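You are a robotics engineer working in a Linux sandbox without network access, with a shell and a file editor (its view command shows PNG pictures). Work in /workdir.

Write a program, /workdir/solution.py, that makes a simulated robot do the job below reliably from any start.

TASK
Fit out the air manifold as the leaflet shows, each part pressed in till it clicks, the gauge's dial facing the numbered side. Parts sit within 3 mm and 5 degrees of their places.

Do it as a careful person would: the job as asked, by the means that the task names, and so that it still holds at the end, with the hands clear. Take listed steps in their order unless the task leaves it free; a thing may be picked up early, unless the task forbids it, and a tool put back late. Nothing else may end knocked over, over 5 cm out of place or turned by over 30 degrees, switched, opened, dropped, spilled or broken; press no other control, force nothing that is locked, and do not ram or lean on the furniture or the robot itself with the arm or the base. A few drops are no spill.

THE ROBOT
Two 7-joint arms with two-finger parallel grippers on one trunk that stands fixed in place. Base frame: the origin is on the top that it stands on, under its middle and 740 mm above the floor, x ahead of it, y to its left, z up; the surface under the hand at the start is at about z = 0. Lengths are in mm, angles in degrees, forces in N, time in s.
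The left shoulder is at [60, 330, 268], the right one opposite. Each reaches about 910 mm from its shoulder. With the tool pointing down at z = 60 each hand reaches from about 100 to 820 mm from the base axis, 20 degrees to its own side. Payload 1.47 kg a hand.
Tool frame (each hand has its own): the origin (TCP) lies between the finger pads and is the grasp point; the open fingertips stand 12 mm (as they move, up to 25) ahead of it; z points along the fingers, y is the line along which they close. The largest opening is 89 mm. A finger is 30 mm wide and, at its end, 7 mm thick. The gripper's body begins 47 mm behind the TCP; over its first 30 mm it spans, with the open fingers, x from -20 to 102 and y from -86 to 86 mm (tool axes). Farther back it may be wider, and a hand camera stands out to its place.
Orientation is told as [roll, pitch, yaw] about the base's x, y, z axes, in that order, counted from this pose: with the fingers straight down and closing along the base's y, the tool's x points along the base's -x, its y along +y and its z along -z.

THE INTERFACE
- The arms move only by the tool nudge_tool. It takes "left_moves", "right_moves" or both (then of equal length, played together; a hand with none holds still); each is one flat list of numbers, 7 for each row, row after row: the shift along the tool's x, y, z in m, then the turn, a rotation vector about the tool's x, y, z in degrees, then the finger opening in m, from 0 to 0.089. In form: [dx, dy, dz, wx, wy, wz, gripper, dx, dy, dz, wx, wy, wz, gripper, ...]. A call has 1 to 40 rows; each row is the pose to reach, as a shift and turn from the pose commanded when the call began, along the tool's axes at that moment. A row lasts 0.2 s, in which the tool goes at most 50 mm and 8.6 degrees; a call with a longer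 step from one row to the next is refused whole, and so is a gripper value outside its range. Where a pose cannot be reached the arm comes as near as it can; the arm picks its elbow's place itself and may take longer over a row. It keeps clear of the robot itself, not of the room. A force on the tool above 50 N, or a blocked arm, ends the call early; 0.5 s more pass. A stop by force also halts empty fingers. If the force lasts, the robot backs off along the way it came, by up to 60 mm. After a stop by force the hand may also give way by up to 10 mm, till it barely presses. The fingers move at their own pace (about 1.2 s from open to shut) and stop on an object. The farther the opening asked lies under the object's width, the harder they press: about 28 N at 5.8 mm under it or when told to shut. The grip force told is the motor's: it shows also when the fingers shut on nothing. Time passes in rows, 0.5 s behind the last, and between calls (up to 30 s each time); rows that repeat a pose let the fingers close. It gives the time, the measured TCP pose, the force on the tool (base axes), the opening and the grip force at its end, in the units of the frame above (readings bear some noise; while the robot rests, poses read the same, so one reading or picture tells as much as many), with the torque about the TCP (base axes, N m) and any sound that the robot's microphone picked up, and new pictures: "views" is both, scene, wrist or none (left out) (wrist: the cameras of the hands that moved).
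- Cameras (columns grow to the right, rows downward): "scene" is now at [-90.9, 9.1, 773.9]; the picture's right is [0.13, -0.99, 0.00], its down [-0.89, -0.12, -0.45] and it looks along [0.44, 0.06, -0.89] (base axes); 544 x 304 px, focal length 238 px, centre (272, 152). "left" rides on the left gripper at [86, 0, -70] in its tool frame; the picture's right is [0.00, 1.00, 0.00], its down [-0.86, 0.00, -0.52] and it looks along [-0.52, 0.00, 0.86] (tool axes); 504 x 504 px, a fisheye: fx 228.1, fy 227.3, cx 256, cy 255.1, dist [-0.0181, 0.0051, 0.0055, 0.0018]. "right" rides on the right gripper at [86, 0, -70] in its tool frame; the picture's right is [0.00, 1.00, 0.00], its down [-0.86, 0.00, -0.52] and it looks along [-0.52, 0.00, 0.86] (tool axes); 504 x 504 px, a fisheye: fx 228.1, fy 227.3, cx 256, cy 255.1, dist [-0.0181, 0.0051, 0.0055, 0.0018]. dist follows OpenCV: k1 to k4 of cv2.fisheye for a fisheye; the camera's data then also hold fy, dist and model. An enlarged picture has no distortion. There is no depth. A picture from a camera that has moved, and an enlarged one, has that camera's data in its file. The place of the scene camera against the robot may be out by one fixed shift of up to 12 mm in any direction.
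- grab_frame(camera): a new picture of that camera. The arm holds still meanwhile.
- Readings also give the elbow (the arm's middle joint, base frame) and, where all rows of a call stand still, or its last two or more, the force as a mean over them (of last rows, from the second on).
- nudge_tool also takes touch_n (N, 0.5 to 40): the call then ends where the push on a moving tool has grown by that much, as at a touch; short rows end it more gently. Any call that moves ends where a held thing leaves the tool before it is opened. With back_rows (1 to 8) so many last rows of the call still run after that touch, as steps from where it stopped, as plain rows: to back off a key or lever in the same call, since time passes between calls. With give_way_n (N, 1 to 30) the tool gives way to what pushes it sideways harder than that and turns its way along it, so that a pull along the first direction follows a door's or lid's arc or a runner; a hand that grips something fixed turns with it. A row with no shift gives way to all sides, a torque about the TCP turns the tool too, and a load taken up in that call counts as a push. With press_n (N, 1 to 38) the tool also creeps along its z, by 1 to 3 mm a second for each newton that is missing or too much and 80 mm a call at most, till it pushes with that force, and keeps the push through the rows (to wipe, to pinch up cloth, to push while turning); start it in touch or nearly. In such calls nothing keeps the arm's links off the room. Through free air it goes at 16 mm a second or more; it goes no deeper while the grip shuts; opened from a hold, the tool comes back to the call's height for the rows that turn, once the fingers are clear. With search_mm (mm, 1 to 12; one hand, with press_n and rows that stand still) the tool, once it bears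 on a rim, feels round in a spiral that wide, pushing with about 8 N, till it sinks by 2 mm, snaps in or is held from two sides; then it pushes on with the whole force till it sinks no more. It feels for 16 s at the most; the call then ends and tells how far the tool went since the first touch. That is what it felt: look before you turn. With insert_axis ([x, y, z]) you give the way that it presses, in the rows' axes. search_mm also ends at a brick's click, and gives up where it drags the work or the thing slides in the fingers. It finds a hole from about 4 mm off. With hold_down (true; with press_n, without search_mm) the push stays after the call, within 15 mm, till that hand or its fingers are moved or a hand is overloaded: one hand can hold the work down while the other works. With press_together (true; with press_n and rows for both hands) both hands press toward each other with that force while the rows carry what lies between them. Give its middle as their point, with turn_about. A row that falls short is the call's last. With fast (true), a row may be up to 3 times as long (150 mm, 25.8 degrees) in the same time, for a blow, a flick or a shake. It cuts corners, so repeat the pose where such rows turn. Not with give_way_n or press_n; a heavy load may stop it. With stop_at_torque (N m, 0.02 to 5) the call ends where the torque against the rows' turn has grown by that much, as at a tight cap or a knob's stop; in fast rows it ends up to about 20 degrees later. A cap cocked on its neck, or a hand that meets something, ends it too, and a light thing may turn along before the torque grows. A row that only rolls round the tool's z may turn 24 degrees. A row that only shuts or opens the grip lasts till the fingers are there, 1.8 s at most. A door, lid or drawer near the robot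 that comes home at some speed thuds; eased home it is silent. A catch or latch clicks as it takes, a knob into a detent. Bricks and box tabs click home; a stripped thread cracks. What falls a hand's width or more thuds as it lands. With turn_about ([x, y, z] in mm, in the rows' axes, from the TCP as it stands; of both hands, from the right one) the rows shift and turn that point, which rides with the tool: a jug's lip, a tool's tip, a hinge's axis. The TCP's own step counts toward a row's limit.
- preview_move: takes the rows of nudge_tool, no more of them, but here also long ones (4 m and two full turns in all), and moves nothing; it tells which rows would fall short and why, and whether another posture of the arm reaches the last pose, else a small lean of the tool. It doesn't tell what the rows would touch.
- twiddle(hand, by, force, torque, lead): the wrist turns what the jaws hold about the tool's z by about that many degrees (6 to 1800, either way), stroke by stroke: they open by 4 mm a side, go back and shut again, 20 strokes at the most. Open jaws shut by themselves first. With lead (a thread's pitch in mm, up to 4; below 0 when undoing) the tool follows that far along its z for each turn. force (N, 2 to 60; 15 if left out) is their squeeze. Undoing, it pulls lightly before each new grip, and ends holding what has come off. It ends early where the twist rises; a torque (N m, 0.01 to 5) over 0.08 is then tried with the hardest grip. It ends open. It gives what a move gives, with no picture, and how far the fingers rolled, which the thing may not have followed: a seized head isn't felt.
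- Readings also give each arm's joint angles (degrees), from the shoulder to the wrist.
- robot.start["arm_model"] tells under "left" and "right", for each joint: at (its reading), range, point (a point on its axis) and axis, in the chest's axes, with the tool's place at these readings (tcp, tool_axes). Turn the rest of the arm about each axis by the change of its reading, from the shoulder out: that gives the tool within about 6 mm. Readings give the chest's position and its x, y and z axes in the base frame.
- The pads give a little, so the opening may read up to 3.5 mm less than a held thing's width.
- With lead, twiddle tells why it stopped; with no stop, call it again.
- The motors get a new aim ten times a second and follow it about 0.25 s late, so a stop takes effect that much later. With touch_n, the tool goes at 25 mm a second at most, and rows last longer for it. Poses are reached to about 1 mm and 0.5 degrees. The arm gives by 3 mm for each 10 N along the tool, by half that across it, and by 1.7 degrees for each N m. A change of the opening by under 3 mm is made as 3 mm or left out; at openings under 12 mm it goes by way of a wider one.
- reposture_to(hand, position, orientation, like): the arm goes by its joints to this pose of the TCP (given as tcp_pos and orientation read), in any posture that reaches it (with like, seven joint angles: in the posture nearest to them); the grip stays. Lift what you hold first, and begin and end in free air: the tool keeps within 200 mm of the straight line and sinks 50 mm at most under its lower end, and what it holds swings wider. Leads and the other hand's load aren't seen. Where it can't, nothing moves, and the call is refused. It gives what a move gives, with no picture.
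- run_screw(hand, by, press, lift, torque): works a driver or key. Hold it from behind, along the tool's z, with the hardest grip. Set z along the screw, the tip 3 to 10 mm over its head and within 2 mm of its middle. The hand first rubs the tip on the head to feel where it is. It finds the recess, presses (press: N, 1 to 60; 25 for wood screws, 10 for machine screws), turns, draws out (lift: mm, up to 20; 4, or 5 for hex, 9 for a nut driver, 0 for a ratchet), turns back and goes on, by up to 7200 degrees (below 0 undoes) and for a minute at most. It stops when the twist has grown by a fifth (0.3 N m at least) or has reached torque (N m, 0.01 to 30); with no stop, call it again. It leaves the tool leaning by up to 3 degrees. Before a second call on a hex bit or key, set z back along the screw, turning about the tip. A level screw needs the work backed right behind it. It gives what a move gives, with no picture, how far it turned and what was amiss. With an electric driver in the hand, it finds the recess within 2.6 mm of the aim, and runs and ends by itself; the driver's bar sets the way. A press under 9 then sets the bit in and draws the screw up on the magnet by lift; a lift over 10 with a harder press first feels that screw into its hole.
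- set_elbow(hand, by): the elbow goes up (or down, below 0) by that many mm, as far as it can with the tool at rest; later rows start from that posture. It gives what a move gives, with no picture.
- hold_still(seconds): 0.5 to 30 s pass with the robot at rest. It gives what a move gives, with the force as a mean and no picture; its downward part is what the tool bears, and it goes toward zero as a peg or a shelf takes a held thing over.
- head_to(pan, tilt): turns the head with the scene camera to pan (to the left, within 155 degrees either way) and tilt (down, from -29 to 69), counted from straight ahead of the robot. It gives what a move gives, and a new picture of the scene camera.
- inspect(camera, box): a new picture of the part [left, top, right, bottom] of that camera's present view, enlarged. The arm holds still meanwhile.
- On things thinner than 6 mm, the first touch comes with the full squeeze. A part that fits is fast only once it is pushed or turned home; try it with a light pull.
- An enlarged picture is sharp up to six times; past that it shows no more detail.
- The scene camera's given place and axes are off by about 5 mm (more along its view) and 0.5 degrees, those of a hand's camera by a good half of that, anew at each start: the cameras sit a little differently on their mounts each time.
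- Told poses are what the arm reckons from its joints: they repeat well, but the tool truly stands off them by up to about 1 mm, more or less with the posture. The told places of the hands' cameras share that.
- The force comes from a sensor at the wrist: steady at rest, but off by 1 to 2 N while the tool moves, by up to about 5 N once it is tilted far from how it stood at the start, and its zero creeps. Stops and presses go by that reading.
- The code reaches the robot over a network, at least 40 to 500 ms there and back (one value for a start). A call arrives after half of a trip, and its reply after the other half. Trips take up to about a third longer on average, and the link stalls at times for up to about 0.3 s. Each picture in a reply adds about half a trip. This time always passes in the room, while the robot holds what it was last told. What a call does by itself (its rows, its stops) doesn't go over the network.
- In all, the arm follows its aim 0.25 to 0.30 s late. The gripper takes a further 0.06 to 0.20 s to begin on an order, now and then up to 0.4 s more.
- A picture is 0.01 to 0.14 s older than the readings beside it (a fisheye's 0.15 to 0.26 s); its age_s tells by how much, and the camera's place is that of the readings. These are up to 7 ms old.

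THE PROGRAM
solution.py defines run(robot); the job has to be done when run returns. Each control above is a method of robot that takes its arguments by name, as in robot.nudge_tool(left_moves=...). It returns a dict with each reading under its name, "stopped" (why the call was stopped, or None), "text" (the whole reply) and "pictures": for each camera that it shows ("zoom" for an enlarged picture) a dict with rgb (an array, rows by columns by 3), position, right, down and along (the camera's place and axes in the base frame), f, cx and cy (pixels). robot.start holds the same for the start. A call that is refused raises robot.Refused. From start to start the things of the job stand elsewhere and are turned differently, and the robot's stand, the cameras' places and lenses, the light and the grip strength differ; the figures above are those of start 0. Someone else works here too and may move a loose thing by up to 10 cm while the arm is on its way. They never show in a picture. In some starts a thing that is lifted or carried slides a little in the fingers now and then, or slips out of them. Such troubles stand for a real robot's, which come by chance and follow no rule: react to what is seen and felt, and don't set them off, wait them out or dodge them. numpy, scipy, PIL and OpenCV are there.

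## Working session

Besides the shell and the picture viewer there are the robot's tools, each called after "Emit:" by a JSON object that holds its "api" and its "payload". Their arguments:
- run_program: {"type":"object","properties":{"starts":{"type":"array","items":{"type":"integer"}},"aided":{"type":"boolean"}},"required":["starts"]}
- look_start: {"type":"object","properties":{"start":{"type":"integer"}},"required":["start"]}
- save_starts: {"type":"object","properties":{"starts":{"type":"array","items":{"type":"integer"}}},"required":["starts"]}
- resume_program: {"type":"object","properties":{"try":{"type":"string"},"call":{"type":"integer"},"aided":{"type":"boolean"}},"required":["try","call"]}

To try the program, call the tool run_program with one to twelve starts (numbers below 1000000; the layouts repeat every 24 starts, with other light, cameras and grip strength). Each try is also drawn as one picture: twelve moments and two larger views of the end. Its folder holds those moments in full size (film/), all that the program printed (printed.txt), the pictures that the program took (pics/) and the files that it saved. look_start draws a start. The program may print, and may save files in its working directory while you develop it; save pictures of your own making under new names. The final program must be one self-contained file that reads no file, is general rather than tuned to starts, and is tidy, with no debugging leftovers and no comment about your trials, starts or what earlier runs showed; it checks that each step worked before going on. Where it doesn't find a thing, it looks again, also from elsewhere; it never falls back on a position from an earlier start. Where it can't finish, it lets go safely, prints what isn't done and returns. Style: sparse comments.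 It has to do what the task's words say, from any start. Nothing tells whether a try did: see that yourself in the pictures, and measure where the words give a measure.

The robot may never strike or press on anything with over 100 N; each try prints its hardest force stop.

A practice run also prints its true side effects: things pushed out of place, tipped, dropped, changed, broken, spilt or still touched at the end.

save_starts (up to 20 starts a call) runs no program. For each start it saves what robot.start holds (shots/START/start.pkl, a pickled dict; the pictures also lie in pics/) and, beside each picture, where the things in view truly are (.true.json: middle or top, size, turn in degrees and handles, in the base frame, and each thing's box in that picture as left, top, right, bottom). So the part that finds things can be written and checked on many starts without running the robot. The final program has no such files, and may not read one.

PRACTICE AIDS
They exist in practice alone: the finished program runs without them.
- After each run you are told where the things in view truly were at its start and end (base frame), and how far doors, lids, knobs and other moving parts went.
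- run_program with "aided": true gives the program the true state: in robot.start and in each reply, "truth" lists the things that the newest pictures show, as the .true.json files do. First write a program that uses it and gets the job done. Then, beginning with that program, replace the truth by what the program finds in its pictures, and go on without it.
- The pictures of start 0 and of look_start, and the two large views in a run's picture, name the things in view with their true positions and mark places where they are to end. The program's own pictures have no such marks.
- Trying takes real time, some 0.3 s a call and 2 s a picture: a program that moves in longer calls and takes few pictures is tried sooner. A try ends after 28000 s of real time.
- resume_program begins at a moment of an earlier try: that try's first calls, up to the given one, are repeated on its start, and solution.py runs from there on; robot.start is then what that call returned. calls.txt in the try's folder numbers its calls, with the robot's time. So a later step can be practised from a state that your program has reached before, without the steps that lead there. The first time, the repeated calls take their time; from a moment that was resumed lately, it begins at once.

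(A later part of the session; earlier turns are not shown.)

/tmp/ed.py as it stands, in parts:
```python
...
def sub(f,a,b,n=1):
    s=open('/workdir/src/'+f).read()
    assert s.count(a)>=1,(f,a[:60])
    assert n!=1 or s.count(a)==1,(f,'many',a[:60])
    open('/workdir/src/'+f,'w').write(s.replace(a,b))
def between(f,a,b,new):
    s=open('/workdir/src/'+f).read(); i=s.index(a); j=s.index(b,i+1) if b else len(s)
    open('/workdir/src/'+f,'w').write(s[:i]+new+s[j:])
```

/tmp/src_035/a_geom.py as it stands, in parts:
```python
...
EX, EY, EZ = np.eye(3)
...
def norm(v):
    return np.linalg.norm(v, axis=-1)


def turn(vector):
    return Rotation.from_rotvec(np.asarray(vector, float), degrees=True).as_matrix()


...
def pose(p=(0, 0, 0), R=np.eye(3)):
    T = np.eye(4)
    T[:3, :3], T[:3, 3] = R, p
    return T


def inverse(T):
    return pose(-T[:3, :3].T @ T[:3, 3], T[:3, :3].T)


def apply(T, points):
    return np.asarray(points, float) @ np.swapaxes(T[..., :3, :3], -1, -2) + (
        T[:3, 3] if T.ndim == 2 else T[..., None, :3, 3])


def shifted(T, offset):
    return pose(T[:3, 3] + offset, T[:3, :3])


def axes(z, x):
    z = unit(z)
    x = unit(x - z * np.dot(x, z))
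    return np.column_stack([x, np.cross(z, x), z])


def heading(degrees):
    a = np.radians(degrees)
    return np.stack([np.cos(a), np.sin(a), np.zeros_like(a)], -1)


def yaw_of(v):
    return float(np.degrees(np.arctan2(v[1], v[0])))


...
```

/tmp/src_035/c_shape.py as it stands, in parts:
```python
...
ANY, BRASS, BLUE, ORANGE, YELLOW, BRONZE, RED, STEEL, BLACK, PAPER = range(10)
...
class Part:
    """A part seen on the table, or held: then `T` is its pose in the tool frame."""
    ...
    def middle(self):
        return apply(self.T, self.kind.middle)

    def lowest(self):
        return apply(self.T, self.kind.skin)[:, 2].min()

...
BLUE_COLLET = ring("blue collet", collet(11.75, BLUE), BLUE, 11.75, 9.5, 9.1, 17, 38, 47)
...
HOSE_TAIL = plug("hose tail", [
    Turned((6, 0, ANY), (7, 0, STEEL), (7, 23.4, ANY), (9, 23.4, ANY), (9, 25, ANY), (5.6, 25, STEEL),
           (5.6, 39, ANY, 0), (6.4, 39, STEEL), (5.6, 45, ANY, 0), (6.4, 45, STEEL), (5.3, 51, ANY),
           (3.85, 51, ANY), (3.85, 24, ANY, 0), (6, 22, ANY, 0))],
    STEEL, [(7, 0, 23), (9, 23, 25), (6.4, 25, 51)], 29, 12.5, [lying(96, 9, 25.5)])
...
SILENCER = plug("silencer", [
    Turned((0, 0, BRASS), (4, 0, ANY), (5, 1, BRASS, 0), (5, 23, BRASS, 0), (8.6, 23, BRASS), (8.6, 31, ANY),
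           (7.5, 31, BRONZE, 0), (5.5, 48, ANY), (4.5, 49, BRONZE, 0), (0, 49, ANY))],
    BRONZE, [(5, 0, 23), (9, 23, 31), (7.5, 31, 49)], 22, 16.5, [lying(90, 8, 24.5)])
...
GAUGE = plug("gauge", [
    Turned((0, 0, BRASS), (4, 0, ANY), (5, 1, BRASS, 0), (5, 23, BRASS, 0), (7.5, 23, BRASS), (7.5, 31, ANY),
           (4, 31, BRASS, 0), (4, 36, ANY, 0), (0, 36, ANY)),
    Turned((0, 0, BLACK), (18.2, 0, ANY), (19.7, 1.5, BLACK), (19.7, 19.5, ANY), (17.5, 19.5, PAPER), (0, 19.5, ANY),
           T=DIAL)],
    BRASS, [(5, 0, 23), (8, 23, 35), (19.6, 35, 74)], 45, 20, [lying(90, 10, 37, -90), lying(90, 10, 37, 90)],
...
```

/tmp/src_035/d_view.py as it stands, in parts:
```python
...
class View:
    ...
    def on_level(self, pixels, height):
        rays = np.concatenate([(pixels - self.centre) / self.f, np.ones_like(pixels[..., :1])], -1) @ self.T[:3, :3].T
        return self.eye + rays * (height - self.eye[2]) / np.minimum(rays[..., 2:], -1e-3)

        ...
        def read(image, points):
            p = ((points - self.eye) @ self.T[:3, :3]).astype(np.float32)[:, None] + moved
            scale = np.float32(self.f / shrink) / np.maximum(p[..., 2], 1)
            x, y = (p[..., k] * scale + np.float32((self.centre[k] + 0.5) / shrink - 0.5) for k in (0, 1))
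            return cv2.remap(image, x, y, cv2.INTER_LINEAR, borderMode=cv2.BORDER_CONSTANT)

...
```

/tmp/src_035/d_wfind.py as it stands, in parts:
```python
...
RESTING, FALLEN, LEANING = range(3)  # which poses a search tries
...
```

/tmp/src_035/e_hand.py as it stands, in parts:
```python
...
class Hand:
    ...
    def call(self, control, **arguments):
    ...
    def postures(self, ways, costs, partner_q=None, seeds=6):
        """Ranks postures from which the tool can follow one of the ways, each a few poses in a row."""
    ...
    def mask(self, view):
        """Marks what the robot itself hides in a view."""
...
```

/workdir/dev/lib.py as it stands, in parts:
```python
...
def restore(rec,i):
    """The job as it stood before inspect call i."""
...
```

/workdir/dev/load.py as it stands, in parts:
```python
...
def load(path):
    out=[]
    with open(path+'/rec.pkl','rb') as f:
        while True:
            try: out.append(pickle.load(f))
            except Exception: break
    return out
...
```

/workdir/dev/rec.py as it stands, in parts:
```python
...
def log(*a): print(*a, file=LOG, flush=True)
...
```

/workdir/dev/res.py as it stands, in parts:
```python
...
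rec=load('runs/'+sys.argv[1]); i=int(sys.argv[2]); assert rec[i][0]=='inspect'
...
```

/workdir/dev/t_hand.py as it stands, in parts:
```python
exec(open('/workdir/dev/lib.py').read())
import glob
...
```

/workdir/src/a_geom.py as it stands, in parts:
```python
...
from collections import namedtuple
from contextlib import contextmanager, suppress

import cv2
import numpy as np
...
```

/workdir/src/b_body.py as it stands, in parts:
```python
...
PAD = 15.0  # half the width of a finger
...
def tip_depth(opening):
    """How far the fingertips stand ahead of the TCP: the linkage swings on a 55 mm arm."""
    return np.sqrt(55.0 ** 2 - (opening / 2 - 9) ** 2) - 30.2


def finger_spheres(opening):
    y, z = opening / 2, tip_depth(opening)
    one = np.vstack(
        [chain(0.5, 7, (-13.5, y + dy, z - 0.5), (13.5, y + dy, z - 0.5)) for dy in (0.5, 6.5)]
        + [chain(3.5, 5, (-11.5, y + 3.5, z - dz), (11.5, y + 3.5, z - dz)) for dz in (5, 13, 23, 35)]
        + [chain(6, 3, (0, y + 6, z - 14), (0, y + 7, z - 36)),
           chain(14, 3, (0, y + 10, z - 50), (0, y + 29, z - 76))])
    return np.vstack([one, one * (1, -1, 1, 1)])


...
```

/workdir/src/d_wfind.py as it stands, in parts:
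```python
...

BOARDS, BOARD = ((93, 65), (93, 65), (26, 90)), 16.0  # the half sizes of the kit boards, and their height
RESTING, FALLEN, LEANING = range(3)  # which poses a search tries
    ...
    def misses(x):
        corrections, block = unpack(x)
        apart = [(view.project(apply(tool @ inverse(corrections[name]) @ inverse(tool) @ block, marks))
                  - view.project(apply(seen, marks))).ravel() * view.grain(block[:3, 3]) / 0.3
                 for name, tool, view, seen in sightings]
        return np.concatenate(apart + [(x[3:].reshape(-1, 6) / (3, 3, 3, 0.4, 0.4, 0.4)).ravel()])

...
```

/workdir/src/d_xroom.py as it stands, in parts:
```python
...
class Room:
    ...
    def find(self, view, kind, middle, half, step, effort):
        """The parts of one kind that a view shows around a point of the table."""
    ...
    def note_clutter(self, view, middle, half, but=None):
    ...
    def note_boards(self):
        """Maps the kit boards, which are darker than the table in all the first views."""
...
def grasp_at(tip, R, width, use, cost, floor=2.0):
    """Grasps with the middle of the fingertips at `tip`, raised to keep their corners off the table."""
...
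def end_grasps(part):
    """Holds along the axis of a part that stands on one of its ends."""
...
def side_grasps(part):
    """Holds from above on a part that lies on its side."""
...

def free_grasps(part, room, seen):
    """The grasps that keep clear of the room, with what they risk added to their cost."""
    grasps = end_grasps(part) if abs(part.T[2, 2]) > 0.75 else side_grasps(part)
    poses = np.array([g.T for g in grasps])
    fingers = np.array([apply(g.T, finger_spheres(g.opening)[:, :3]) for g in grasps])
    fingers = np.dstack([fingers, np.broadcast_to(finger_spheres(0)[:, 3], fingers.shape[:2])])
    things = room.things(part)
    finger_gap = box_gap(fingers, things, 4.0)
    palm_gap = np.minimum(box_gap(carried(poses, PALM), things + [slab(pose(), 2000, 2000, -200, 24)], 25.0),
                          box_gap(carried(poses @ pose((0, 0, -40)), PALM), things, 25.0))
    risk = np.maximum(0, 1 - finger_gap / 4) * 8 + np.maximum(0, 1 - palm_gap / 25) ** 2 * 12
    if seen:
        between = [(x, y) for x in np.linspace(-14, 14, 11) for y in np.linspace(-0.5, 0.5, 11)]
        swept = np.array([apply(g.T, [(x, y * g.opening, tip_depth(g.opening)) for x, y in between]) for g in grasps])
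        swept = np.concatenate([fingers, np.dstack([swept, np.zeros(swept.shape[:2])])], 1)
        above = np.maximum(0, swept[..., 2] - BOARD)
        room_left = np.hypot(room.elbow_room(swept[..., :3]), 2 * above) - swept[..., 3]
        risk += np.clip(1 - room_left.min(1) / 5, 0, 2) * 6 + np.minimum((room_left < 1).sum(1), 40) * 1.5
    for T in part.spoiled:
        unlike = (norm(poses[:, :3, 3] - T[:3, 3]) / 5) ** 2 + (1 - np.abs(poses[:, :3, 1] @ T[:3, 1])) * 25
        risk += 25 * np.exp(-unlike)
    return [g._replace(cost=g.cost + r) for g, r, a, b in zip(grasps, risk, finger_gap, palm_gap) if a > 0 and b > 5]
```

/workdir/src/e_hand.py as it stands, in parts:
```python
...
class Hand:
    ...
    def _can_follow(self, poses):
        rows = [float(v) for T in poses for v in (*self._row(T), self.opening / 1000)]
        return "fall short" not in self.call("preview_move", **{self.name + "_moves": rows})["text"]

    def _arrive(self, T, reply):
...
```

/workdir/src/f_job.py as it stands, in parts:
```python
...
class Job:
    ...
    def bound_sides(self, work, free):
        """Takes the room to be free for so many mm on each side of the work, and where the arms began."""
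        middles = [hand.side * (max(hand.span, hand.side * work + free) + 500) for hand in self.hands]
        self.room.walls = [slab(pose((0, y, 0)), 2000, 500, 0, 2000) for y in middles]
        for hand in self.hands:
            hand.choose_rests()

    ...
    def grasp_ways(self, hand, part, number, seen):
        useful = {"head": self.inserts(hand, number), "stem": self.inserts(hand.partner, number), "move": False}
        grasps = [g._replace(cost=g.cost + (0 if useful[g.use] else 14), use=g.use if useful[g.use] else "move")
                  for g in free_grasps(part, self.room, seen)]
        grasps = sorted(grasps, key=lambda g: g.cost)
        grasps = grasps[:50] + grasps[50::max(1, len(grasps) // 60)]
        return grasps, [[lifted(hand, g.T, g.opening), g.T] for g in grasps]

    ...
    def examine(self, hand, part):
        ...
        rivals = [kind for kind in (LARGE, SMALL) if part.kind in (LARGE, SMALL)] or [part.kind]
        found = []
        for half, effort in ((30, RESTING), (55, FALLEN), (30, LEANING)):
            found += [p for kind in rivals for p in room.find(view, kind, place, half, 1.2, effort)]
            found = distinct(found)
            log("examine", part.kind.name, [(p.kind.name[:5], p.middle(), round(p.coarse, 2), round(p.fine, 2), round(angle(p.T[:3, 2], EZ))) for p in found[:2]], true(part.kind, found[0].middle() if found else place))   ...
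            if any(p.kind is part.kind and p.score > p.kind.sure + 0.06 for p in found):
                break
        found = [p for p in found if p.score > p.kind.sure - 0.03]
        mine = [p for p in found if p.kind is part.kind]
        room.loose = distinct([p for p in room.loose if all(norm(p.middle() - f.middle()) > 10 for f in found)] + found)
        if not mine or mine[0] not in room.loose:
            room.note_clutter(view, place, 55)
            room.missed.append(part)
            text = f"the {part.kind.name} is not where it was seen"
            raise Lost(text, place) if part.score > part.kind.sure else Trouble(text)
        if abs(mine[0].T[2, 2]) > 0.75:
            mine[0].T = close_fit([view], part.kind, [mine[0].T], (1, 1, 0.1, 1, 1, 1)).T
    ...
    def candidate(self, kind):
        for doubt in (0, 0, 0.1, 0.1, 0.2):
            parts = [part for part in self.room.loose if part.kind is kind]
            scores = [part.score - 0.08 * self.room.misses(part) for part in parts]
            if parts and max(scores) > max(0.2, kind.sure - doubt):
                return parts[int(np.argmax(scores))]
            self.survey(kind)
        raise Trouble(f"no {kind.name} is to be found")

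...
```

View /tmp/b.png

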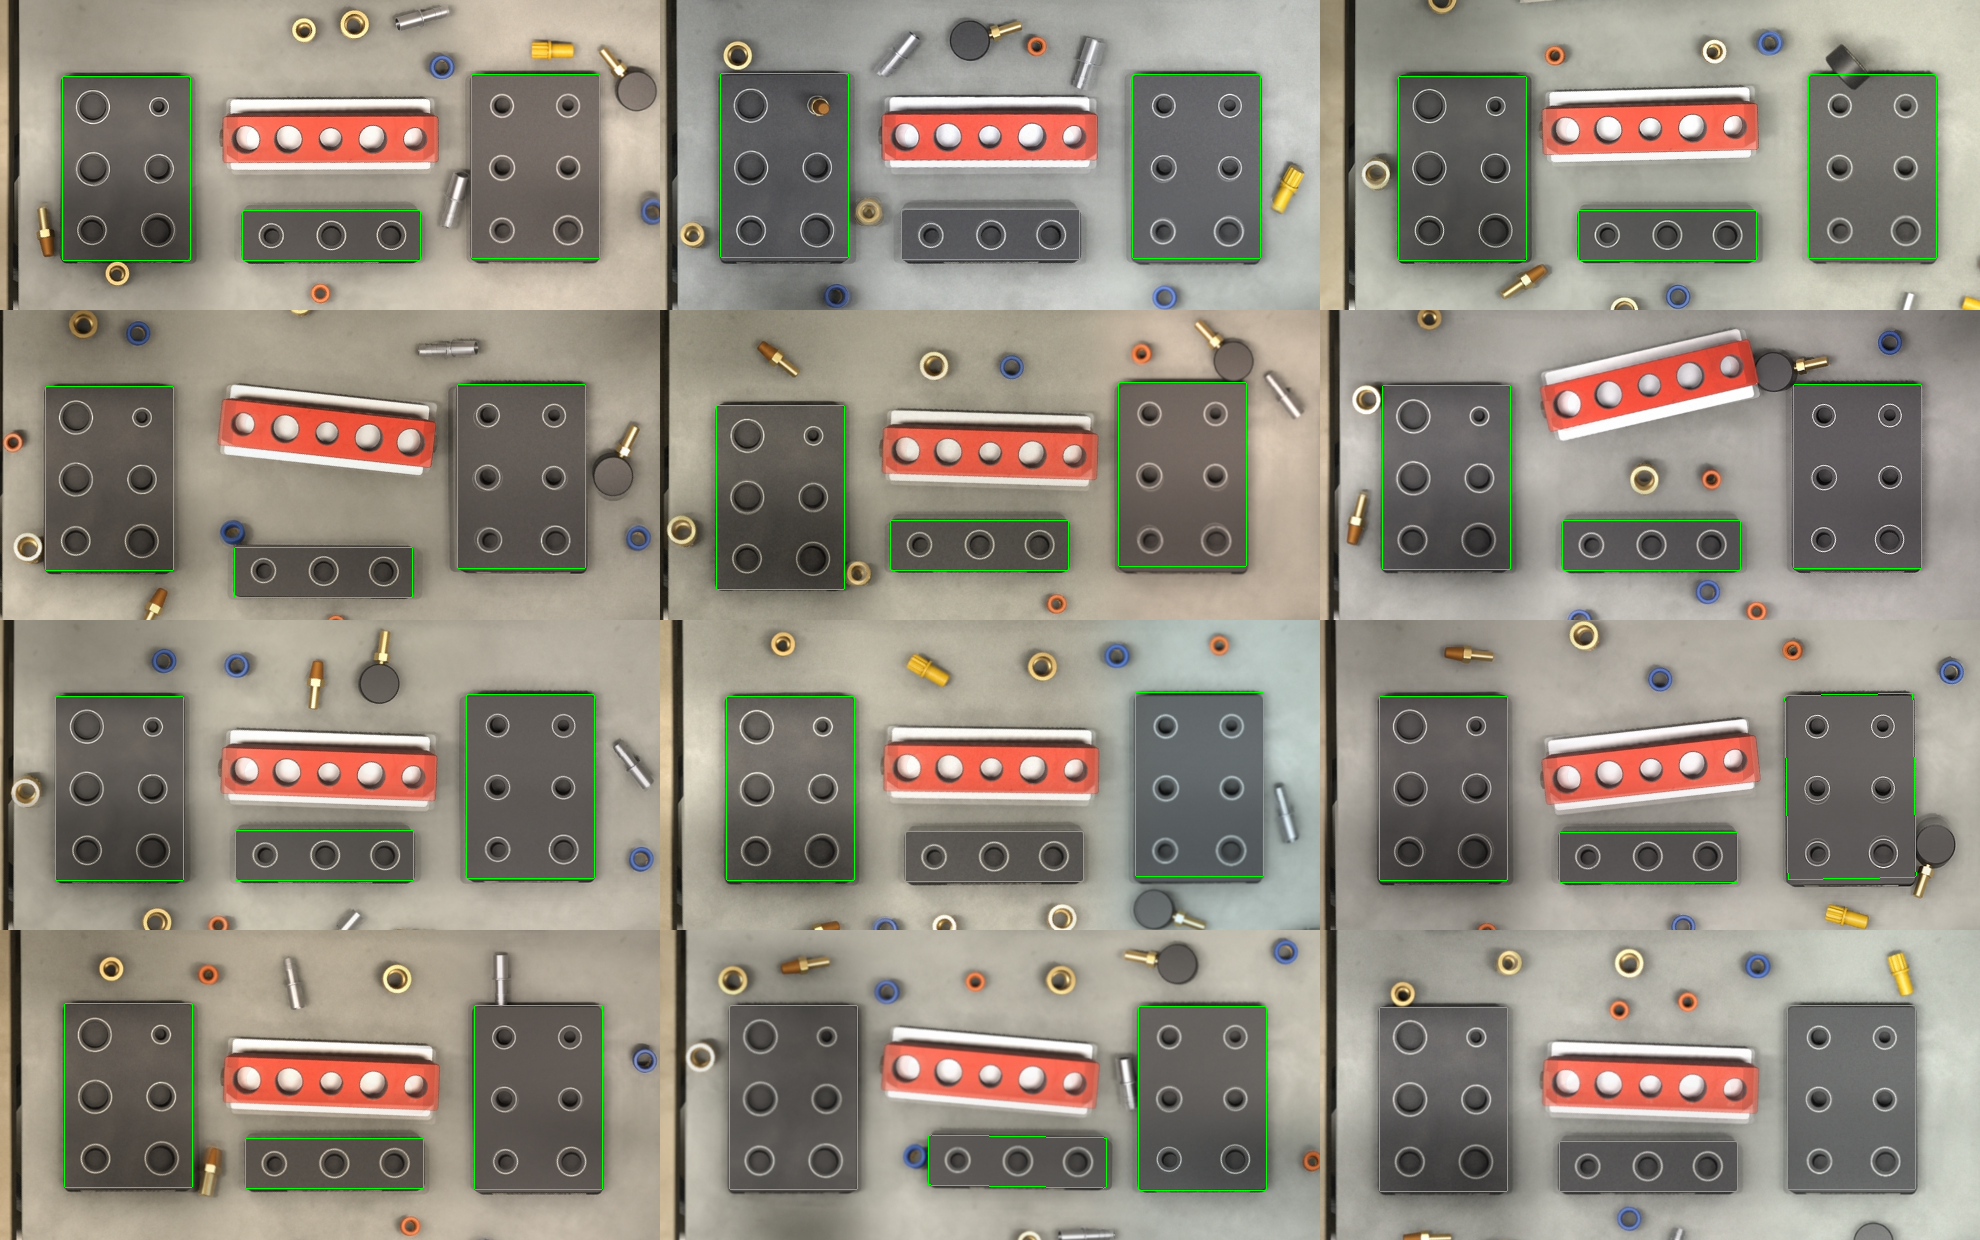

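```bash
cd /workdir; cat > /tmp/e4.py <<'EOF'
exec(open('/workdir/dev/ed.py').read())
sub('d_wfind.py','((93, 65), (93, 65), (26, 90))','((95, 65), (95, 65), (26, 90))')
sub('a_geom.py','from contextlib import contextmanager, suppress\n','from contextlib import contextmanager, suppress\nfrom functools import lru_cache\n')
sub('b_body.py','def finger_spheres(opening):','@lru_cache(256)\ndef finger_spheres(opening):')
sub('e_hand.py','''        return "fall short" not in self.call("preview_move", **{self.name + "_moves": rows})["text"]
''','''        text = self.call("preview_move", **{self.name + "_moves": rows})["text"]
        if "robot's body" in text:
            self.room.barred.append(poses[-1])
        return "fall short" not in text
''')
sub('d_xroom.py','''def free_grasps(part, room, seen):
    """The grasps that keep clear of the room, with what they risk added to their cost."""
    grasps = end_grasps(part) if abs(part.T[2, 2]) > 0.75 else side_grasps(part)
''','''def tight_grasps(part):
    """Holds with only an edge or a corner of the pads, for a part that is hemmed in."""
    kind, T = part.kind, part.T
    heights = np.arange(0.5, kind.length)
    radii = np.array([next(r for r, _, high in kind.solids if h < high) for h in heights])
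    axis, standing = apply(T, heights[:, None] * EZ), abs(T[2, 2]) > 0.75
    low = 2 + max(part.lowest(), axis[:, 2].max() - 13 if standing else 0)
    grasps = []
    for yaw in range(0, 360, 20 if standing else 90):
        level = axes(-EZ, heading(yaw_of(T[:3, 2]) + yaw))
        for tilt in (-22, -11, 0, 11, 22, 33, 43, 52):
            R = level @ turn(EY * tilt)
            centre = part.middle() * (1, 1, 0) + (low + PAD * abs(R[2, 0])) * EZ
            for aside in range(-36, 37, 2):
                tip = centre + aside * level[:, 0]
                x, _, z = ((axis - tip) @ R).T
                inside = np.minimum(PAD - np.abs(x), -z)
                if yaw % 180 and not standing:
                    width, spare, cost = kind.length, (inside + radii)[[0, -1]].min() - 5, 9
                else:
                    radius = radii[inside > min(-4, inside.max() - 1)].max()
                    width, spare, cost = 2 * radius, inside[radii == radius].max() - 1.5, 6
                if spare > 0:
                    cost += abs(tilt) / 4 + abs(aside) / 8 + 1.5 * max(0, 4 - spare)
                    grasps += grasp_at(tip, R, width, "move", cost)
    return grasps


def free_grasps(grasps, part, room, seen):
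    """The grasps that keep clear of the room, with what they risk added to their cost."""
    if not grasps:
        return []
''')
sub('d_xroom.py','for T in part.spoiled:','for T in part.spoiled + room.barred:')
between('f_job.py','''        grasps = [g._replace(cost=g.cost + (0 if useful''','''        return grasps, [[lifted''','''        families = [end_grasps(part) if abs(part.T[2, 2]) > 0.75 else side_grasps(part)]
        if seen and part.kind is not GAUGE:
            families.append(tight_grasps(part))
        grasps = []
        for family in families:
            family = [g if useful[g.use] else g._replace(cost=g.cost + 14, use="move")
                      for g in free_grasps(family, part, self.room, seen)]
            family.sort(key=lambda g: g.cost)
            grasps += family[:50] + family[50::max(1, len(family) // 60)]
''')
EOF
python3 /tmp/e4.py; cat dev/rec.py | head -90; grep -h "^examine" runs/03[3-6]*/log.txt | head -5
```

```text
import pickle, time, traceback
np.set_printoptions(precision=1, suppress=True, linewidth=200)
LOG = open("log.txt", "w")
def log(*a): print(*a, file=LOG, flush=True)
def snap(job):
    r = job.room; P = lambda p: p and (p.kind.name, p.T, p.score, p.use)
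    return dict(block=r.block, middle=r.middle, fitted=[(k.name, n) for k, n in r.fitted], loose=[P(p) for p in r.loose],
                cards=[(b.T, b.half) for b in r.cards], clutter=cv2.imencode(".png", r.clutter.astype("u1"))[1],
                first=None if getattr(r, "first_clutter", None) is None else cv2.imencode(".png", r.first_clutter.astype("u1"))[1],
                busy=job.busy and job.busy.name, rounds=job.rounds,
                hands={h.name: dict(correction=h.correction, tint=h.tint, T=h.T, q=h.q, width=h.width, aim=h.aim, opening=h.opening, load=P(h.load), refuge=h.refuge) for h in job.hands})
def unsnap(job, s):
    r = job.room; KN = {k.name: k for k in KINDS}
    def P(p):
        if p:
            part = Part(KN[p[0]], p[1], p[2]); part.use = p[3] if len(p) > 3 else "head"; return part
    r.block, r.middle = s["block"], s["middle"]; r.fitted = [(KN[k], n) for k, n in s["fitted"]]; r.loose = [P(p) for p in s["loose"]]
    r.cards = [Box(*c) for c in s["cards"]]; r.clutter = cv2.imdecode(s["clutter"], -1) > 0
    r.first_clutter = r.clutter.copy() if s.get("first") is None else cv2.imdecode(s["first"], -1) > 0
    job.rounds = s.get("rounds", 1)
    for h in job.hands:
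        h.__dict__.update(s["hands"][h.name]); h.load = P(h.load)
        if h.name == s.get("busy") or h.load and not s.get("busy"): job.busy = h
TRUTH = []; LIMIT = [1e18]
def true(kind, near):
    """True centre minus the estimate, and true tilt (aided runs only)."""
    words = kind.name.split()
    own = [t for t in TRUTH if all(w in t["name"] for w in words)]
    if not own: return ""
    t = min(own, key=lambda t: norm(t["centre"] - near))
    return f"TRUE{np.array(t['centre']) - near} {t['tilt']}"
class Rec:
    def __init__(s, robot, start=None):
        s.r = robot; s.start = start or robot.start; s.Refused = robot.Refused; s.calls = []; s.job = None; s.f = open("rec.pkl", "wb"); s.n = 0
        pickle.dump(("start", {}, s.strip(s.start), ""), s.f); s.last = dict(s.start)
    def strip(s, r):
        r = dict(r); r["pictures"] = {c: {**{k: v for k, v in p.items() if k != "rgb"}, "png": cv2.imencode(".png", p["rgb"], [cv2.IMWRITE_PNG_COMPRESSION, 1])[1]} for c, p in r.get("pictures", {}).items()}
        return r
    def __getattr__(s, n):
        def f(**k):
            s.n += 1
            if time.time() > LIMIT[0]: raise TimeoutError('dev limit')
            tag = snap(s.job) if s.job and n == "inspect" else ""
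            try: r = getattr(s.r, n)(**k)
            except s.r.Refused as e:
                log("REFUSED", s.n, n, str(e)[:200]); pickle.dump((n, k, str(e), tag), s.f); s.f.flush(); raise
            pickle.dump((n, k, s.strip(r), tag), s.f); s.f.flush(); s.last.update(r)
            if n == "inspect": TRUTH[:] = r.get("truth") or []
            if n == "reposture_to":
                d = np.array(r[k["hand"] + "_joint angles"]) - k["like"]
                if np.abs(d).max() > 28 and not r.get("stopped"): log("posture off", s.n, d, np.array(k["like"]))
            if r.get("stopped") and "as was asked" not in r["stopped"] and "it sank and" not in r["stopped"]: log("STOP", s.n, n, r["stopped"][:150])
            if "leant" in r["text"]: log("LEANT", s.n, [l for l in r["text"].split("\n") if "leant" in l])
            if "out of reach" in r["text"] or "fall short" in r["text"]: log("SHORT", s.n, n, [l[:100] for l in r["text"].split("\n") if "reach" in l or "short" in l])
            for l in r["text"].split("\n"):
                if l.startswith("heard") and "snap" not in l: log("SOUND", s.n, l[:100])
            return r
        return f
examine large cartridge [('large', array([170.3, 575.5,  11.8]), 0.68, 0.68, 1)] TRUE[-0.3 -2.5  0.2] 0
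examine large cartridge [('large', array([446.5, 382. ,  11.6]), 0.77, 0.73, 1)] TRUE[-1.5 -2.   0.4] 0
examine small cartridge [('small', array([430.2, 564.4,  11.5]), 0.94, 0.75, 0)] TRUE[-1.2 -1.4  0.5] 0
examine large cartridge [('large', array([143. , 628.1,  11.6]), 0.78, 0.67, 0)] TRUE[ 0.  -1.1  0.4] 0
examine small cartridge [('small', array([447.7, 618.3,  11.6]), 0.76, 0.74, 0)] TRUE[-0.7 -1.3  0.4] 0
```

```bash
cd /workdir; cat > /tmp/q9.py <<'EOF'
import re,glob,collections,numpy as np
rows=collections.defaultdict(list)
for f in sorted(glob.glob('runs/03[2-6]*/log.txt')):
    for l in open(f):
        m=re.match(r"examine (.*?) \[\('(.*?)', array\(\[(.*?)\]\), (?:np.float64\()?([\d.]+)\)?, (?:np.float64\()?([\d.]+)\)?, (\d+)\).*TRUE\[(.*?)\]",l)
        if m:
            d=np.linalg.norm([float(x) for x in m[7].split()]); s=np.sqrt(float(m[4]))*float(m[5])
            rows[m[1],d<7].append((round(s,2),f[5:16],[round(float(x)) for x in m[3].split(',')]))
for k in sorted(rows):
    v=sorted(rows[k]); print(k,len(v),[x[0] for x in v][:14] if k[1] else v[::-1][:10])
EOF
python3 /tmp/q9.py; grep -n "examine hose\|TROUBLE\|survey" runs/036_start15/log.txt | cut -c1-260 | head -40
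```

```text
('blue collet', np.True_) 51 [np.float64(0.61), np.float64(0.68), np.float64(0.73), np.float64(0.73), np.float64(0.74), np.float64(0.74), np.float64(0.75), np.float64(0.76), np.float64(0.76), np.float64(0.76), np.float64(0.77), np.float64(0.78), np.float64(0.78), np.float64(0.78)]
('gauge', np.True_) 30 [np.float64(0.18), np.float64(0.39), np.float64(0.39), np.float64(0.44), np.float64(0.44), np.float64(0.46), np.float64(0.46), np.float64(0.55), np.float64(0.57), np.float64(0.57), np.float64(0.58), np.float64(0.59), np.float64(0.6), np.float64(0.63)]
('hose tail', np.False_) 27 [(np.float64(0.27), '034_start31', [275, 543, 29]), (np.float64(0.27), '034_start31', [215, 477, 29]), (np.float64(0.25), '036_start15', [280, 649, 28]), (np.float64(0.25), '036_start15', [220, 572, 28]), (np.float64(0.24), '036_start15', [251, 729, 26]), (np.float64(0.19), '036_start15', [238, 729, 9]), (np.float64(0.19), '036_start15', [238, 729, 9]), (np.float64(0.19), '034_start31', [230, 578, 25]), (np.float64(0.19), '034_start31', [216, 478, 27]), (np.float64(0.19), '034_start31', [216, 478, 27])]
('hose tail', np.True_) 63 [np.float64(0.29), np.float64(0.29), np.float64(0.29), np.float64(0.35), np.float64(0.35), np.float64(0.35), np.float64(0.35), np.float64(0.36), np.float64(0.36), np.float64(0.36), np.float64(0.36), np.float64(0.36), np.float64(0.37), np.float64(0.37)]
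('large cartridge', np.True_) 60 [np.float64(0.21), np.float64(0.26), np.float64(0.36), np.float64(0.36), np.float64(0.41), np.float64(0.47), np.float64(0.47), np.float64(0.47), np.float64(0.47), np.float64(0.47), np.float64(0.47), np.float64(0.49), np.float64(0.49), np.float64(0.49)]
('orange collet', np.True_) 32 [np.float64(0.75), np.float64(0.76), np.float64(0.76), np.float64(0.76), np.float64(0.77), np.float64(0.77), np.float64(0.78), np.float64(0.78), np.float64(0.78), np.float64(0.78), np.float64(0.79), np.float64(0.79), np.float64(0.79), np.float64(0.8)]
('silencer', np.True_) 42 [np.float64(0.46), np.float64(0.48), np.float64(0.49), np.float64(0.49), np.float64(0.49), np.float64(0.51), np.float64(0.51), np.float64(0.52), np.float64(0.53), np.float64(0.53), np.float64(0.54), np.float64(0.54), np.float64(0.54), np.float64(0.56)]
('small cartridge', np.True_) 46 [np.float64(0.16), np.float64(0.28), np.float64(0.3), np.float64(0.32), np.float64(0.34), np.float64(0.34), np.float64(0.34), np.float64(0.34), np.float64(0.34), np.float64(0.48), np.float64(0.48), np.float64(0.48), np.float64(0.5), np.float64(0.5)]
('stopper', np.True_) 21 [np.float64(0.48), np.float64(0.61), np.float64(0.62), np.float64(0.62), np.float64(0.63), np.float64(0.63), np.float64(0.65), np.float64(0.65), np.float64(0.65), np.float64(0.65), np.float64(0.65), np.float64(0.66), np.float64(0.66), np.float64(0.67)]
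15:survey [('orang', np.float64(230.0), np.float64(-140.0), np.float64(0.76)), ('blue ', np.float64(438.0), np.float64(-113.0), np.float64(0.71)), ('orang', np.float64(408.0), np.float64(198.0), np.float64(0.71)), ('blue ', np.float64(398.0), np.float64(287.0)
24:TROUBLE the large cartridge is not between the fingers 
65:TROUBLE the small cartridge is not where it was seen 
66:survey [('small', np.float64(147.0), np.float64(144.0), np.float64(0.63)), ('small', np.float64(67.0), np.float64(427.0), np.float64(0.5)), ('small', np.float64(219.0), np.float64(577.0), np.float64(0.37)), ('small', np.float64(351.0), np.float64(-212.0), n
94:TROUBLE the large cartridge slipped out of the left hand 
95:survey [('large', np.float64(265.0), np.float64(473.0), np.float64(0.47)), ('large', np.float64(234.0), np.float64(-278.0), np.float64(0.44)), ('large', np.float64(291.0), np.float64(-211.0), np.float64(0.42)), ('large', np.float64(297.0), np.float64(-281.0
256:examine hose tail [('hose ', array([154.8,  86.6,   8.9]), 0.6, 0.65, 96)] TRUE[-0.8 -0.6  0.1] 96
318:survey [('hose ', np.float64(284.0), np.float64(569.0), np.float64(0.36)), ('hose ', np.float64(261.0), np.float64(572.0), np.float64(0.32))]
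319:examine hose tail [] TRUE[  42.2 -307.3   49. ] 0
320:examine hose tail [] TRUE[  42.2 -307.3   49. ] 0
321:examine hose tail [] TRUE[  42.2 -307.3   49. ] 0
322:TROUBLE the hose tail is not where it was seen 
323:survey [('hose ', np.float64(226.0), np.float64(576.0), np.float64(0.34)), ('hose ', np.float64(261.0), np.float64(572.0), np.float64(0.32))]
324:examine hose tail [('hose ', array([222.1, 577.9,  27.5]), 0.57, 0.19, 0), ('hose ', array([232.9, 576.3,   9.5]), 0.22, 0.25, 96)] TRUE[ 103.9 -315.9   30.5] 0
325:examine hose tail [('hose ', array([222.1, 577.9,  27.5]), 0.57, 0.19, 0), ('hose ', array([232.9, 576.3,   9.5]), 0.22, 0.25, 96)] TRUE[ 103.9 -315.9   30.5] 0
326:examine hose tail [('hose ', array([220.2, 572.5,  28.3]), 0.47, 0.37, 163), ('hose ', array([235.3, 583.6,  12.7]), 0.22, 0.32, 99)] TRUE[ 105.8 -310.5   29.7] 0
327:TROUBLE the hose tail is not where it was seen 
328:survey [('hose ', np.float64(308.0), np.float64(43.0), np.float64(0.33)), ('hose ', np.float64(261.0), np.float64(572.0), np.float64(0.32))]
329:survey [('hose ', np.float64(283.0), np.float64(565.0), np.float64(0.38)), ('hose ', np.float64(308.0), np.float64(43.0), np.float64(0.33)), ('hose ', np.float64(261.0), np.float64(572.0), np.float64(0.32))]
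330:survey [('hose ', np.float64(283.0), np.float64(565.0), np.float64(0.38)), ('hose ', np.float64(308.0), np.float64(43.0), np.float64(0.33)), ('hose ', np.float64(261.0), np.float64(572.0), np.float64(0.32))]
331:examine hose tail [('hose ', array([307.4,  46.7,   8.9]), 0.5, 0.41, 96)] TRUE[-0.4 -1.7  0.1] 96
332:examine hose tail [('hose ', array([307.4,  46.7,   8.9]), 0.51, 0.41, 96)] TRUE[-0.4 -1.7  0.1] 96
333:examine hose tail [('hose ', array([307.4,  46.7,   8.9]), 0.51, 0.41, 96)] TRUE[-0.4 -1.7  0.1] 96
334:TROUBLE the hose tail is not where it was seen 
335:survey [('hose ', np.float64(283.0), np.float64(565.0), np.float64(0.38)), ('hose ', np.float64(261.0), np.float64(572.0), np.float64(0.32))]
336:survey [('hose ', np.float64(283.0), np.float64(565.0), np.float64(0.38)), ('hose ', np.float64(261.0), np.float64(572.0), np.float64(0.32))]
337:examine hose tail [('hose ', array([276.9, 550.2,   9.3]), 0.25, 0.26, 98)] TRUE[  49.1 -288.2   48.7] 0
338:examine hose tail [('hose ', array([276.9, 550.2,   9.3]), 0.26, 0.26, 98)] TRUE[  49.1 -288.2   48.7] 0
339:examine hose tail [('hose ', array([276.9, 550.2,   9.3]), 0.26, 0.26, 98)] TRUE[  49.1 -288.2   48.7] 0
340:TROUBLE the hose tail is not where it was seen 
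341:survey [('hose ', np.float64(261.0), np.float64(572.0), np.float64(0.32)), ('hose ', np.float64(307.0), np.float64(44.0), np.float64(0.3))]
342:survey [('hose ', np.float64(311.0), np.float64(46.0), np.float64(0.34)), ('hose ', np.float64(261.0), np.float64(572.0), np.float64(0.32))]
343:survey [('hose ', np.float64(284.0), np.float64(567.0), np.float64(0.36)), ('hose ', np.float64(311.0), np.float64(46.0), np.float64(0.34)), ('hose ', np.float64(261.0), np.float64(572.0), np.float64(0.32))]
344:examine hose tail [('hose ', array([253.4, 729.2,  27.3]), 0.35, 0.23, 3), ('hose ', array([238.1, 726. ,   9.2]), 0.23, 0.24, 96)] TRUE[  72.6 -467.2   30.7] 0
345:examine hose tail [('hose ', array([237.8, 729.1,   9.1]), 0.3, 0.34, 88), ('hose ', array([253.4, 729.2,  27.3]), 0.35, 0.23, 3)] TRUE[  88.2 -467.1   48.9] 0
346:examine hose tail [('hose ', array([237.8, 729.1,   9.1]), 0.3, 0.34, 88), ('hose ', array([253.7, 732.2,  25.7]), 0.44, 0.26, 159)] TRUE[  88.2 -467.1   48.9] 0
347:TROUBLE the hose tail is not where it was seen 
348:survey [('hose ', np.float64(284.0), np.float64(567.0), np.float64(0.36)), ('hose ', np.float64(311.0), np.float64(46.0), np.float64(0.34)), ('hose ', np.float64(261.0), np.float64(572.0), np.float64(0.32))]
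349:survey [('hose ', np.float64(284.0), np.float64(567.0), np.float64(0.36)), ('hose ', np.float64(311.0), np.float64(46.0), np.float64(0.34)), ('hose ', np.float64(261.0), np.float64(572.0), np.float64(0.32))]
350:examine hose tail [('hose ', array([252.2, 727.1,  27.5]), 0.28, 0.22, 2), ('hose ', array([236.7, 730.8,  27.5]), 0.27, 0.21, 3)] TRUE[  73.8 -465.1   30.5] 0
```

```bash
cd /workdir; cat > /tmp/e5.py <<'EOF'
exec(open('/workdir/dev/ed.py').read())
sub('f_job.py','''        found = [p for p in found if p.score > p.kind.sure - 0.03]
''','''        found = [p for p in found if p.plausible()]
''')
sub('c_shape.py','''    def lowest(self):''','''    def plausible(self):
        """Whether a close look's score will do; bare steel on the table mirrors its surroundings and scores low."""
        dull = self.kind.paint == STEEL and self.resting and abs(self.T[2, 2]) < 0.5
        return self.score > self.kind.sure - (0.09 if dull else 0.03)

    def lowest(self):''')
sub('f_job.py','scores = [part.score - 0.08 * self.room.misses(part) for part in parts]','scores = [part.score - 0.1 * self.room.misses(part) for part in parts]')
sub('f_job.py','for doubt in (0, 0, 0.1, 0.1, 0.2):','for doubt in (0, 0.04, 0.1, 0.1, 0.2):')
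EOF
python3 /tmp/e5.py
python3 - <<'EOF'
s=open('/workdir/dev/rec.py').read()
s=s.replace('''                first=None if getattr(r, "first_clutter", None) is None else cv2.imencode(".png", r.first_clutter.astype("u1"))[1],
''','''                boards=cv2.imencode(".png", r.boards.astype("u1"))[1],
''').replace('''    r.first_clutter = r.clutter.copy() if s.get("first") is None else cv2.imdecode(s["first"], -1) > 0
''','''    if s.get("boards") is not None: r.boards = cv2.imdecode(s["boards"], -1) > 0
''')
open('/workdir/dev/rec.py','w').write(s)
s=open('/workdir/dev/lib.py').read()
s+='''
def with_boards(rec):
    idx=[i for i,(n,k,r,s) in enumerate(rec) if n=='inspect' and not isinstance(r,str) and s['rounds']==1][:6]
    views=[]
    for i in idx:
        job,hand,v=restore(rec,i); views.append(hand.mask(v))
    job.room.first_views=views; job.room.note_boards(); job.bound_sides(job.room.middle,850)
    return job
'''
open('/workdir/dev/lib.py','w').write(s)
EOF
grep -n "==\|^grasp\|TROUBLE" runs/036_start17/log.txt | tail -22 | cut -c1-150;  grep -n "==\|^grasp\|TROUBLE\|down" runs/036_start15/log.txt | tail -22 | cut -c1-150; cat dev/res.py dev/main2.py
```

```text
276:grasp left stem 7.8 24.0 4.0
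299:== silencer 5 1327 1150.2 641
307:TROUBLE the right hand cannot get there 
315:TROUBLE the right hand cannot get there 
321:TROUBLE the left hand cannot get there 
329:TROUBLE the right hand cannot get there 
339:TROUBLE the left hand cannot get there 
347:TROUBLE the left hand cannot get there 
355:TROUBLE the right hand cannot get there 
363:TROUBLE the right hand cannot get there 
370:TROUBLE the left hand cannot get there 
376:TROUBLE the left hand cannot get there 
384:TROUBLE the right hand cannot get there 
392:TROUBLE the right hand cannot get there 
400:TROUBLE the left hand cannot get there 
406:TROUBLE the left hand cannot get there 
413:TROUBLE the right hand cannot get there 
421:TROUBLE the right hand cannot get there 
427:TROUBLE the left hand cannot get there 
435:TROUBLE the right hand cannot get there 
441:TROUBLE the left hand cannot get there 
449:TROUBLE the right hand cannot get there 
370:grasp right stem 36.0 19.0 32.4
374:   down 12.02191961416199 [ 0.7 -0.3 12. ] [-0.8 -0.4 -0.4]
375:TROUBLE the fingers met something beside the hose tail 
377:grasp right move 34.3 61.0 31.3
381:   down 8.251648465320855 [ 0.4 -0.1  8.2] [-0.8 -0.7  0.5]
382:TROUBLE the fingers met something beside the hose tail 
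386:grasp right move 38.5 22.8 35.8
390:   down 13.753383353875094 [-0.1 -0.6 13.7] [-0.9 -0.9  0.4]
391:TROUBLE the fingers met something beside the hose tail 
395:grasp right move 25.9 28.0 23.3
399:   down 12.281560606934613 [ 0.3 -0.3 12.3] [-1.2 -0.9  0.7]
400:TROUBLE the fingers met something beside the hose tail 
402:grasp right move 25.9 28.0 24.2
406:   down 13.108258731303414 [ 0.1  0.  13.1] [-0.9 -0.2 -0.2]
407:TROUBLE the fingers met something beside the hose tail 
409:grasp right move 30.3 28.0 26.8
413:   down 14.02159655306783 [ 0.6 -0.8 14. ] [-1.  -1.2  0.7]
414:TROUBLE the fingers met something beside the hose tail 
416:grasp right move 29.7 28.0 30.3
420:   down 14.30820234093078 [ 0.   0.2 14.3] [-0.8 -1.   0.8]
421:TROUBLE the fingers met something beside the hose tail 
425:grasp right stem 38.3 19.0 35.3
"""usage: res.py RUN CALL main.py  -- builds a solution.py that resumes the job as it stood at an inspect call"""
import sys,glob,base64,zlib; sys.path.insert(0,'/workdir/dev')
from load import *
rec=load('runs/'+sys.argv[1]); i=int(sys.argv[2]); assert rec[i][0]=='inspect'
start=dict(rec[0][2]); start.pop('truth',None); start['pictures']={c:{**{k:v for k,v in p.items() if k!='png'},'rgb':np.zeros((504,1,1),'u1')} for c,p in start['pictures'].items()}
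blob=base64.b64encode(zlib.compress(pickle.dumps((start,rec[i][3])))).decode()
s=''.join(open(f).read() for f in sorted(glob.glob('src/*.py'))+['dev/rec.py'])
s+=f'''
import base64, zlib
def resumed(robot):
    start, s = pickle.loads(zlib.decompress(base64.b64decode("{blob}")))
    rec = Rec(robot, start); job = rec.job = Job(rec); unsnap(job, s); return rec, job
'''+open(sys.argv[3]).read()
open('solution.py','w').write(s); compile(s,'s','exec')

def run(robot):
    rec, job = resumed(robot); t=time.time(); LIMIT[0]=t+1200
    try:
        job.bound_sides(job.room.middle, 850)
        for kind, n in STEPS:
            if (kind, n) not in job.room.fitted: log('==', kind.name, n); job.fit(kind, n)
        job.finish()
    except Exception: log(traceback.format_exc())
    log('end',round(time.time()-t),rec.last['time'],rec.n)
```

```bash
cd /workdir; cat > /tmp/q10.py <<'EOF'
exec(open('/workdir/dev/lib.py').read())
import time
def report(job,part,number):
    for hand in job.hands:
        t=time.time(); grasps,ways=job.grasp_ways(hand,part,number,True); t1=time.time()-t
        plans=hand.postures(ways,[g.cost for g in grasps],hand.partner.rests[0]); seen=[]
        print(hand.name,len(grasps),'t',round(t1,1),round(time.time()-t,1),'best own',round(min([g.cost for g in grasps],default=99),1))
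        for p in plans:
            if p.way not in seen and len(seen)<4:
                seen.append(p.way); g=grasps[p.way]; L=inverse(g.T)@part.T
                print('   ',round(p.cost,1),round(g.cost,1),g.use,g.width,g.opening,'mid in tool',(apply(L,part.kind.middle)-EZ*tip_depth(g.width)).round(1),'axis',L[:3,2].round(2),'z',g.T[:3,2].round(2))
for run,kind,place,number in (('036_start17',SILENCER,(153,295),5),('036_start15',HOSE_TAIL,(307,45),4)):
    rec=load('runs/'+run); job=with_boards(rec)
    for i,(n,k,r,s) in enumerate(rec):
        if n=='inspect' and not isinstance(r,str) and len(s['fitted'])>=11:
            job,hand,v=restore(rec,i); c=v.on_level(v.centre,9)
            if norm(c[:2]-place)<25 and 200<norm(v.eye-c)<250 and not hand.load:
                found=job.room.find(v,kind,np.array([*place,9.]),30,1.2,RESTING)
                if found and found[0].score>0.25: break
    part=found[0]; job.room.loose=[p for p in job.room.loose if norm(p.middle()-part.middle())>15]+[part]
    job.room.note_clutter(v,part.middle(),55,part); print(run,i,part.middle(),part.score)
    report(job,part,number)
    if kind is HOSE_TAIL:
      job.room.clutter[130:330,1000:1160]=False
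      for yaw in range(0,180,30):
        part=Part(BLUE_COLLET,pose(R=turn(EZ*yaw))@BLUE_COLLET.upsets[1]); foot=job.hands[0].arm.shoulder*(1,1,0)
        part.T=shifted(part.T,(foot+75*heading(np.array(-55.)))-part.middle()*(1,1,0)); print('collet',yaw,part.middle()); report(job,part,4)
EOF
python3 /tmp/q10.py
```

```text
board (95, 65) 0 293.0 -129.0 0.89
board (95, 65) 0 293.0 279.0 0.72
board (26, 90) 0 224.0 74.0 0.88Traceback (most recent call last):
  File "/tmp/q10.py", line 20, in <module>
    part=found[0]; job.room.loose=[p for p in job.room.loose if norm(p.middle()-part.middle())>15]+[part]
         ^^^^^
NameError: name 'found' is not defined. Did you mean: 'round'?
```

```bash
cd /workdir; sed -n 299,308p runs/036_start17/log.txt | cut -c1-200; python3 - <<'EOF'
exec(open('/workdir/dev/lib.py').read())
rec=load('runs/036_start17')
for i,(n,k,r,s) in enumerate(rec):
    if n=='inspect' and not isinstance(r,str) and 630<i<720:
        job,hand,v=restore(rec,i); c=v.on_level(v.centre,9); print(i,len(s['fitted']),c.round(),norm(v.eye-c).round(),hand.load)
EOF
```

```text
== silencer 5 1327 1150.2 641
examine silencer [('silen', array([152. , 294.7,   8.6]), 0.74, 0.72, 90)] TRUE[ 1.   0.3 -0.6] 90
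SHORT 647 preview_move ["right hand would fall short: row 1 (row 1: the arm would meet the robot's body; short by 17.0 mm and"]
SHORT 650 preview_move ["right hand would fall short: row 1 (row 1: the arm would meet the robot's body; short by 17.0 mm and"]
SHORT 654 preview_move ["right hand would fall short: row 1 (row 1: the arm would meet the robot's body; short by 16.0 mm and"]
SHORT 657 preview_move ["right hand would fall short: row 1 (row 1: the arm would meet the robot's body; short by 17.0 mm and"]
SHORT 662 preview_move ["right hand would fall short: row 1 (row 1: the arm would meet the robot's body; short by 17.0 mm and"]
SHORT 665 preview_move ["right hand would fall short: row 1 (row 1: the arm would meet the robot's body; short by 18.0 mm and"]
TROUBLE the right hand cannot get there 
examine silencer [('silen', array([152.1, 294.5,   8.6]), 0.73, 0.71, 90)] TRUE[ 0.9  0.5 -0.6] 90
643 13 [184. 241.   9.] 223.0 None
668 13 [185. 241.   9.] 223.0 None
699 13 [214. 294.   9.] 222.0 None
```

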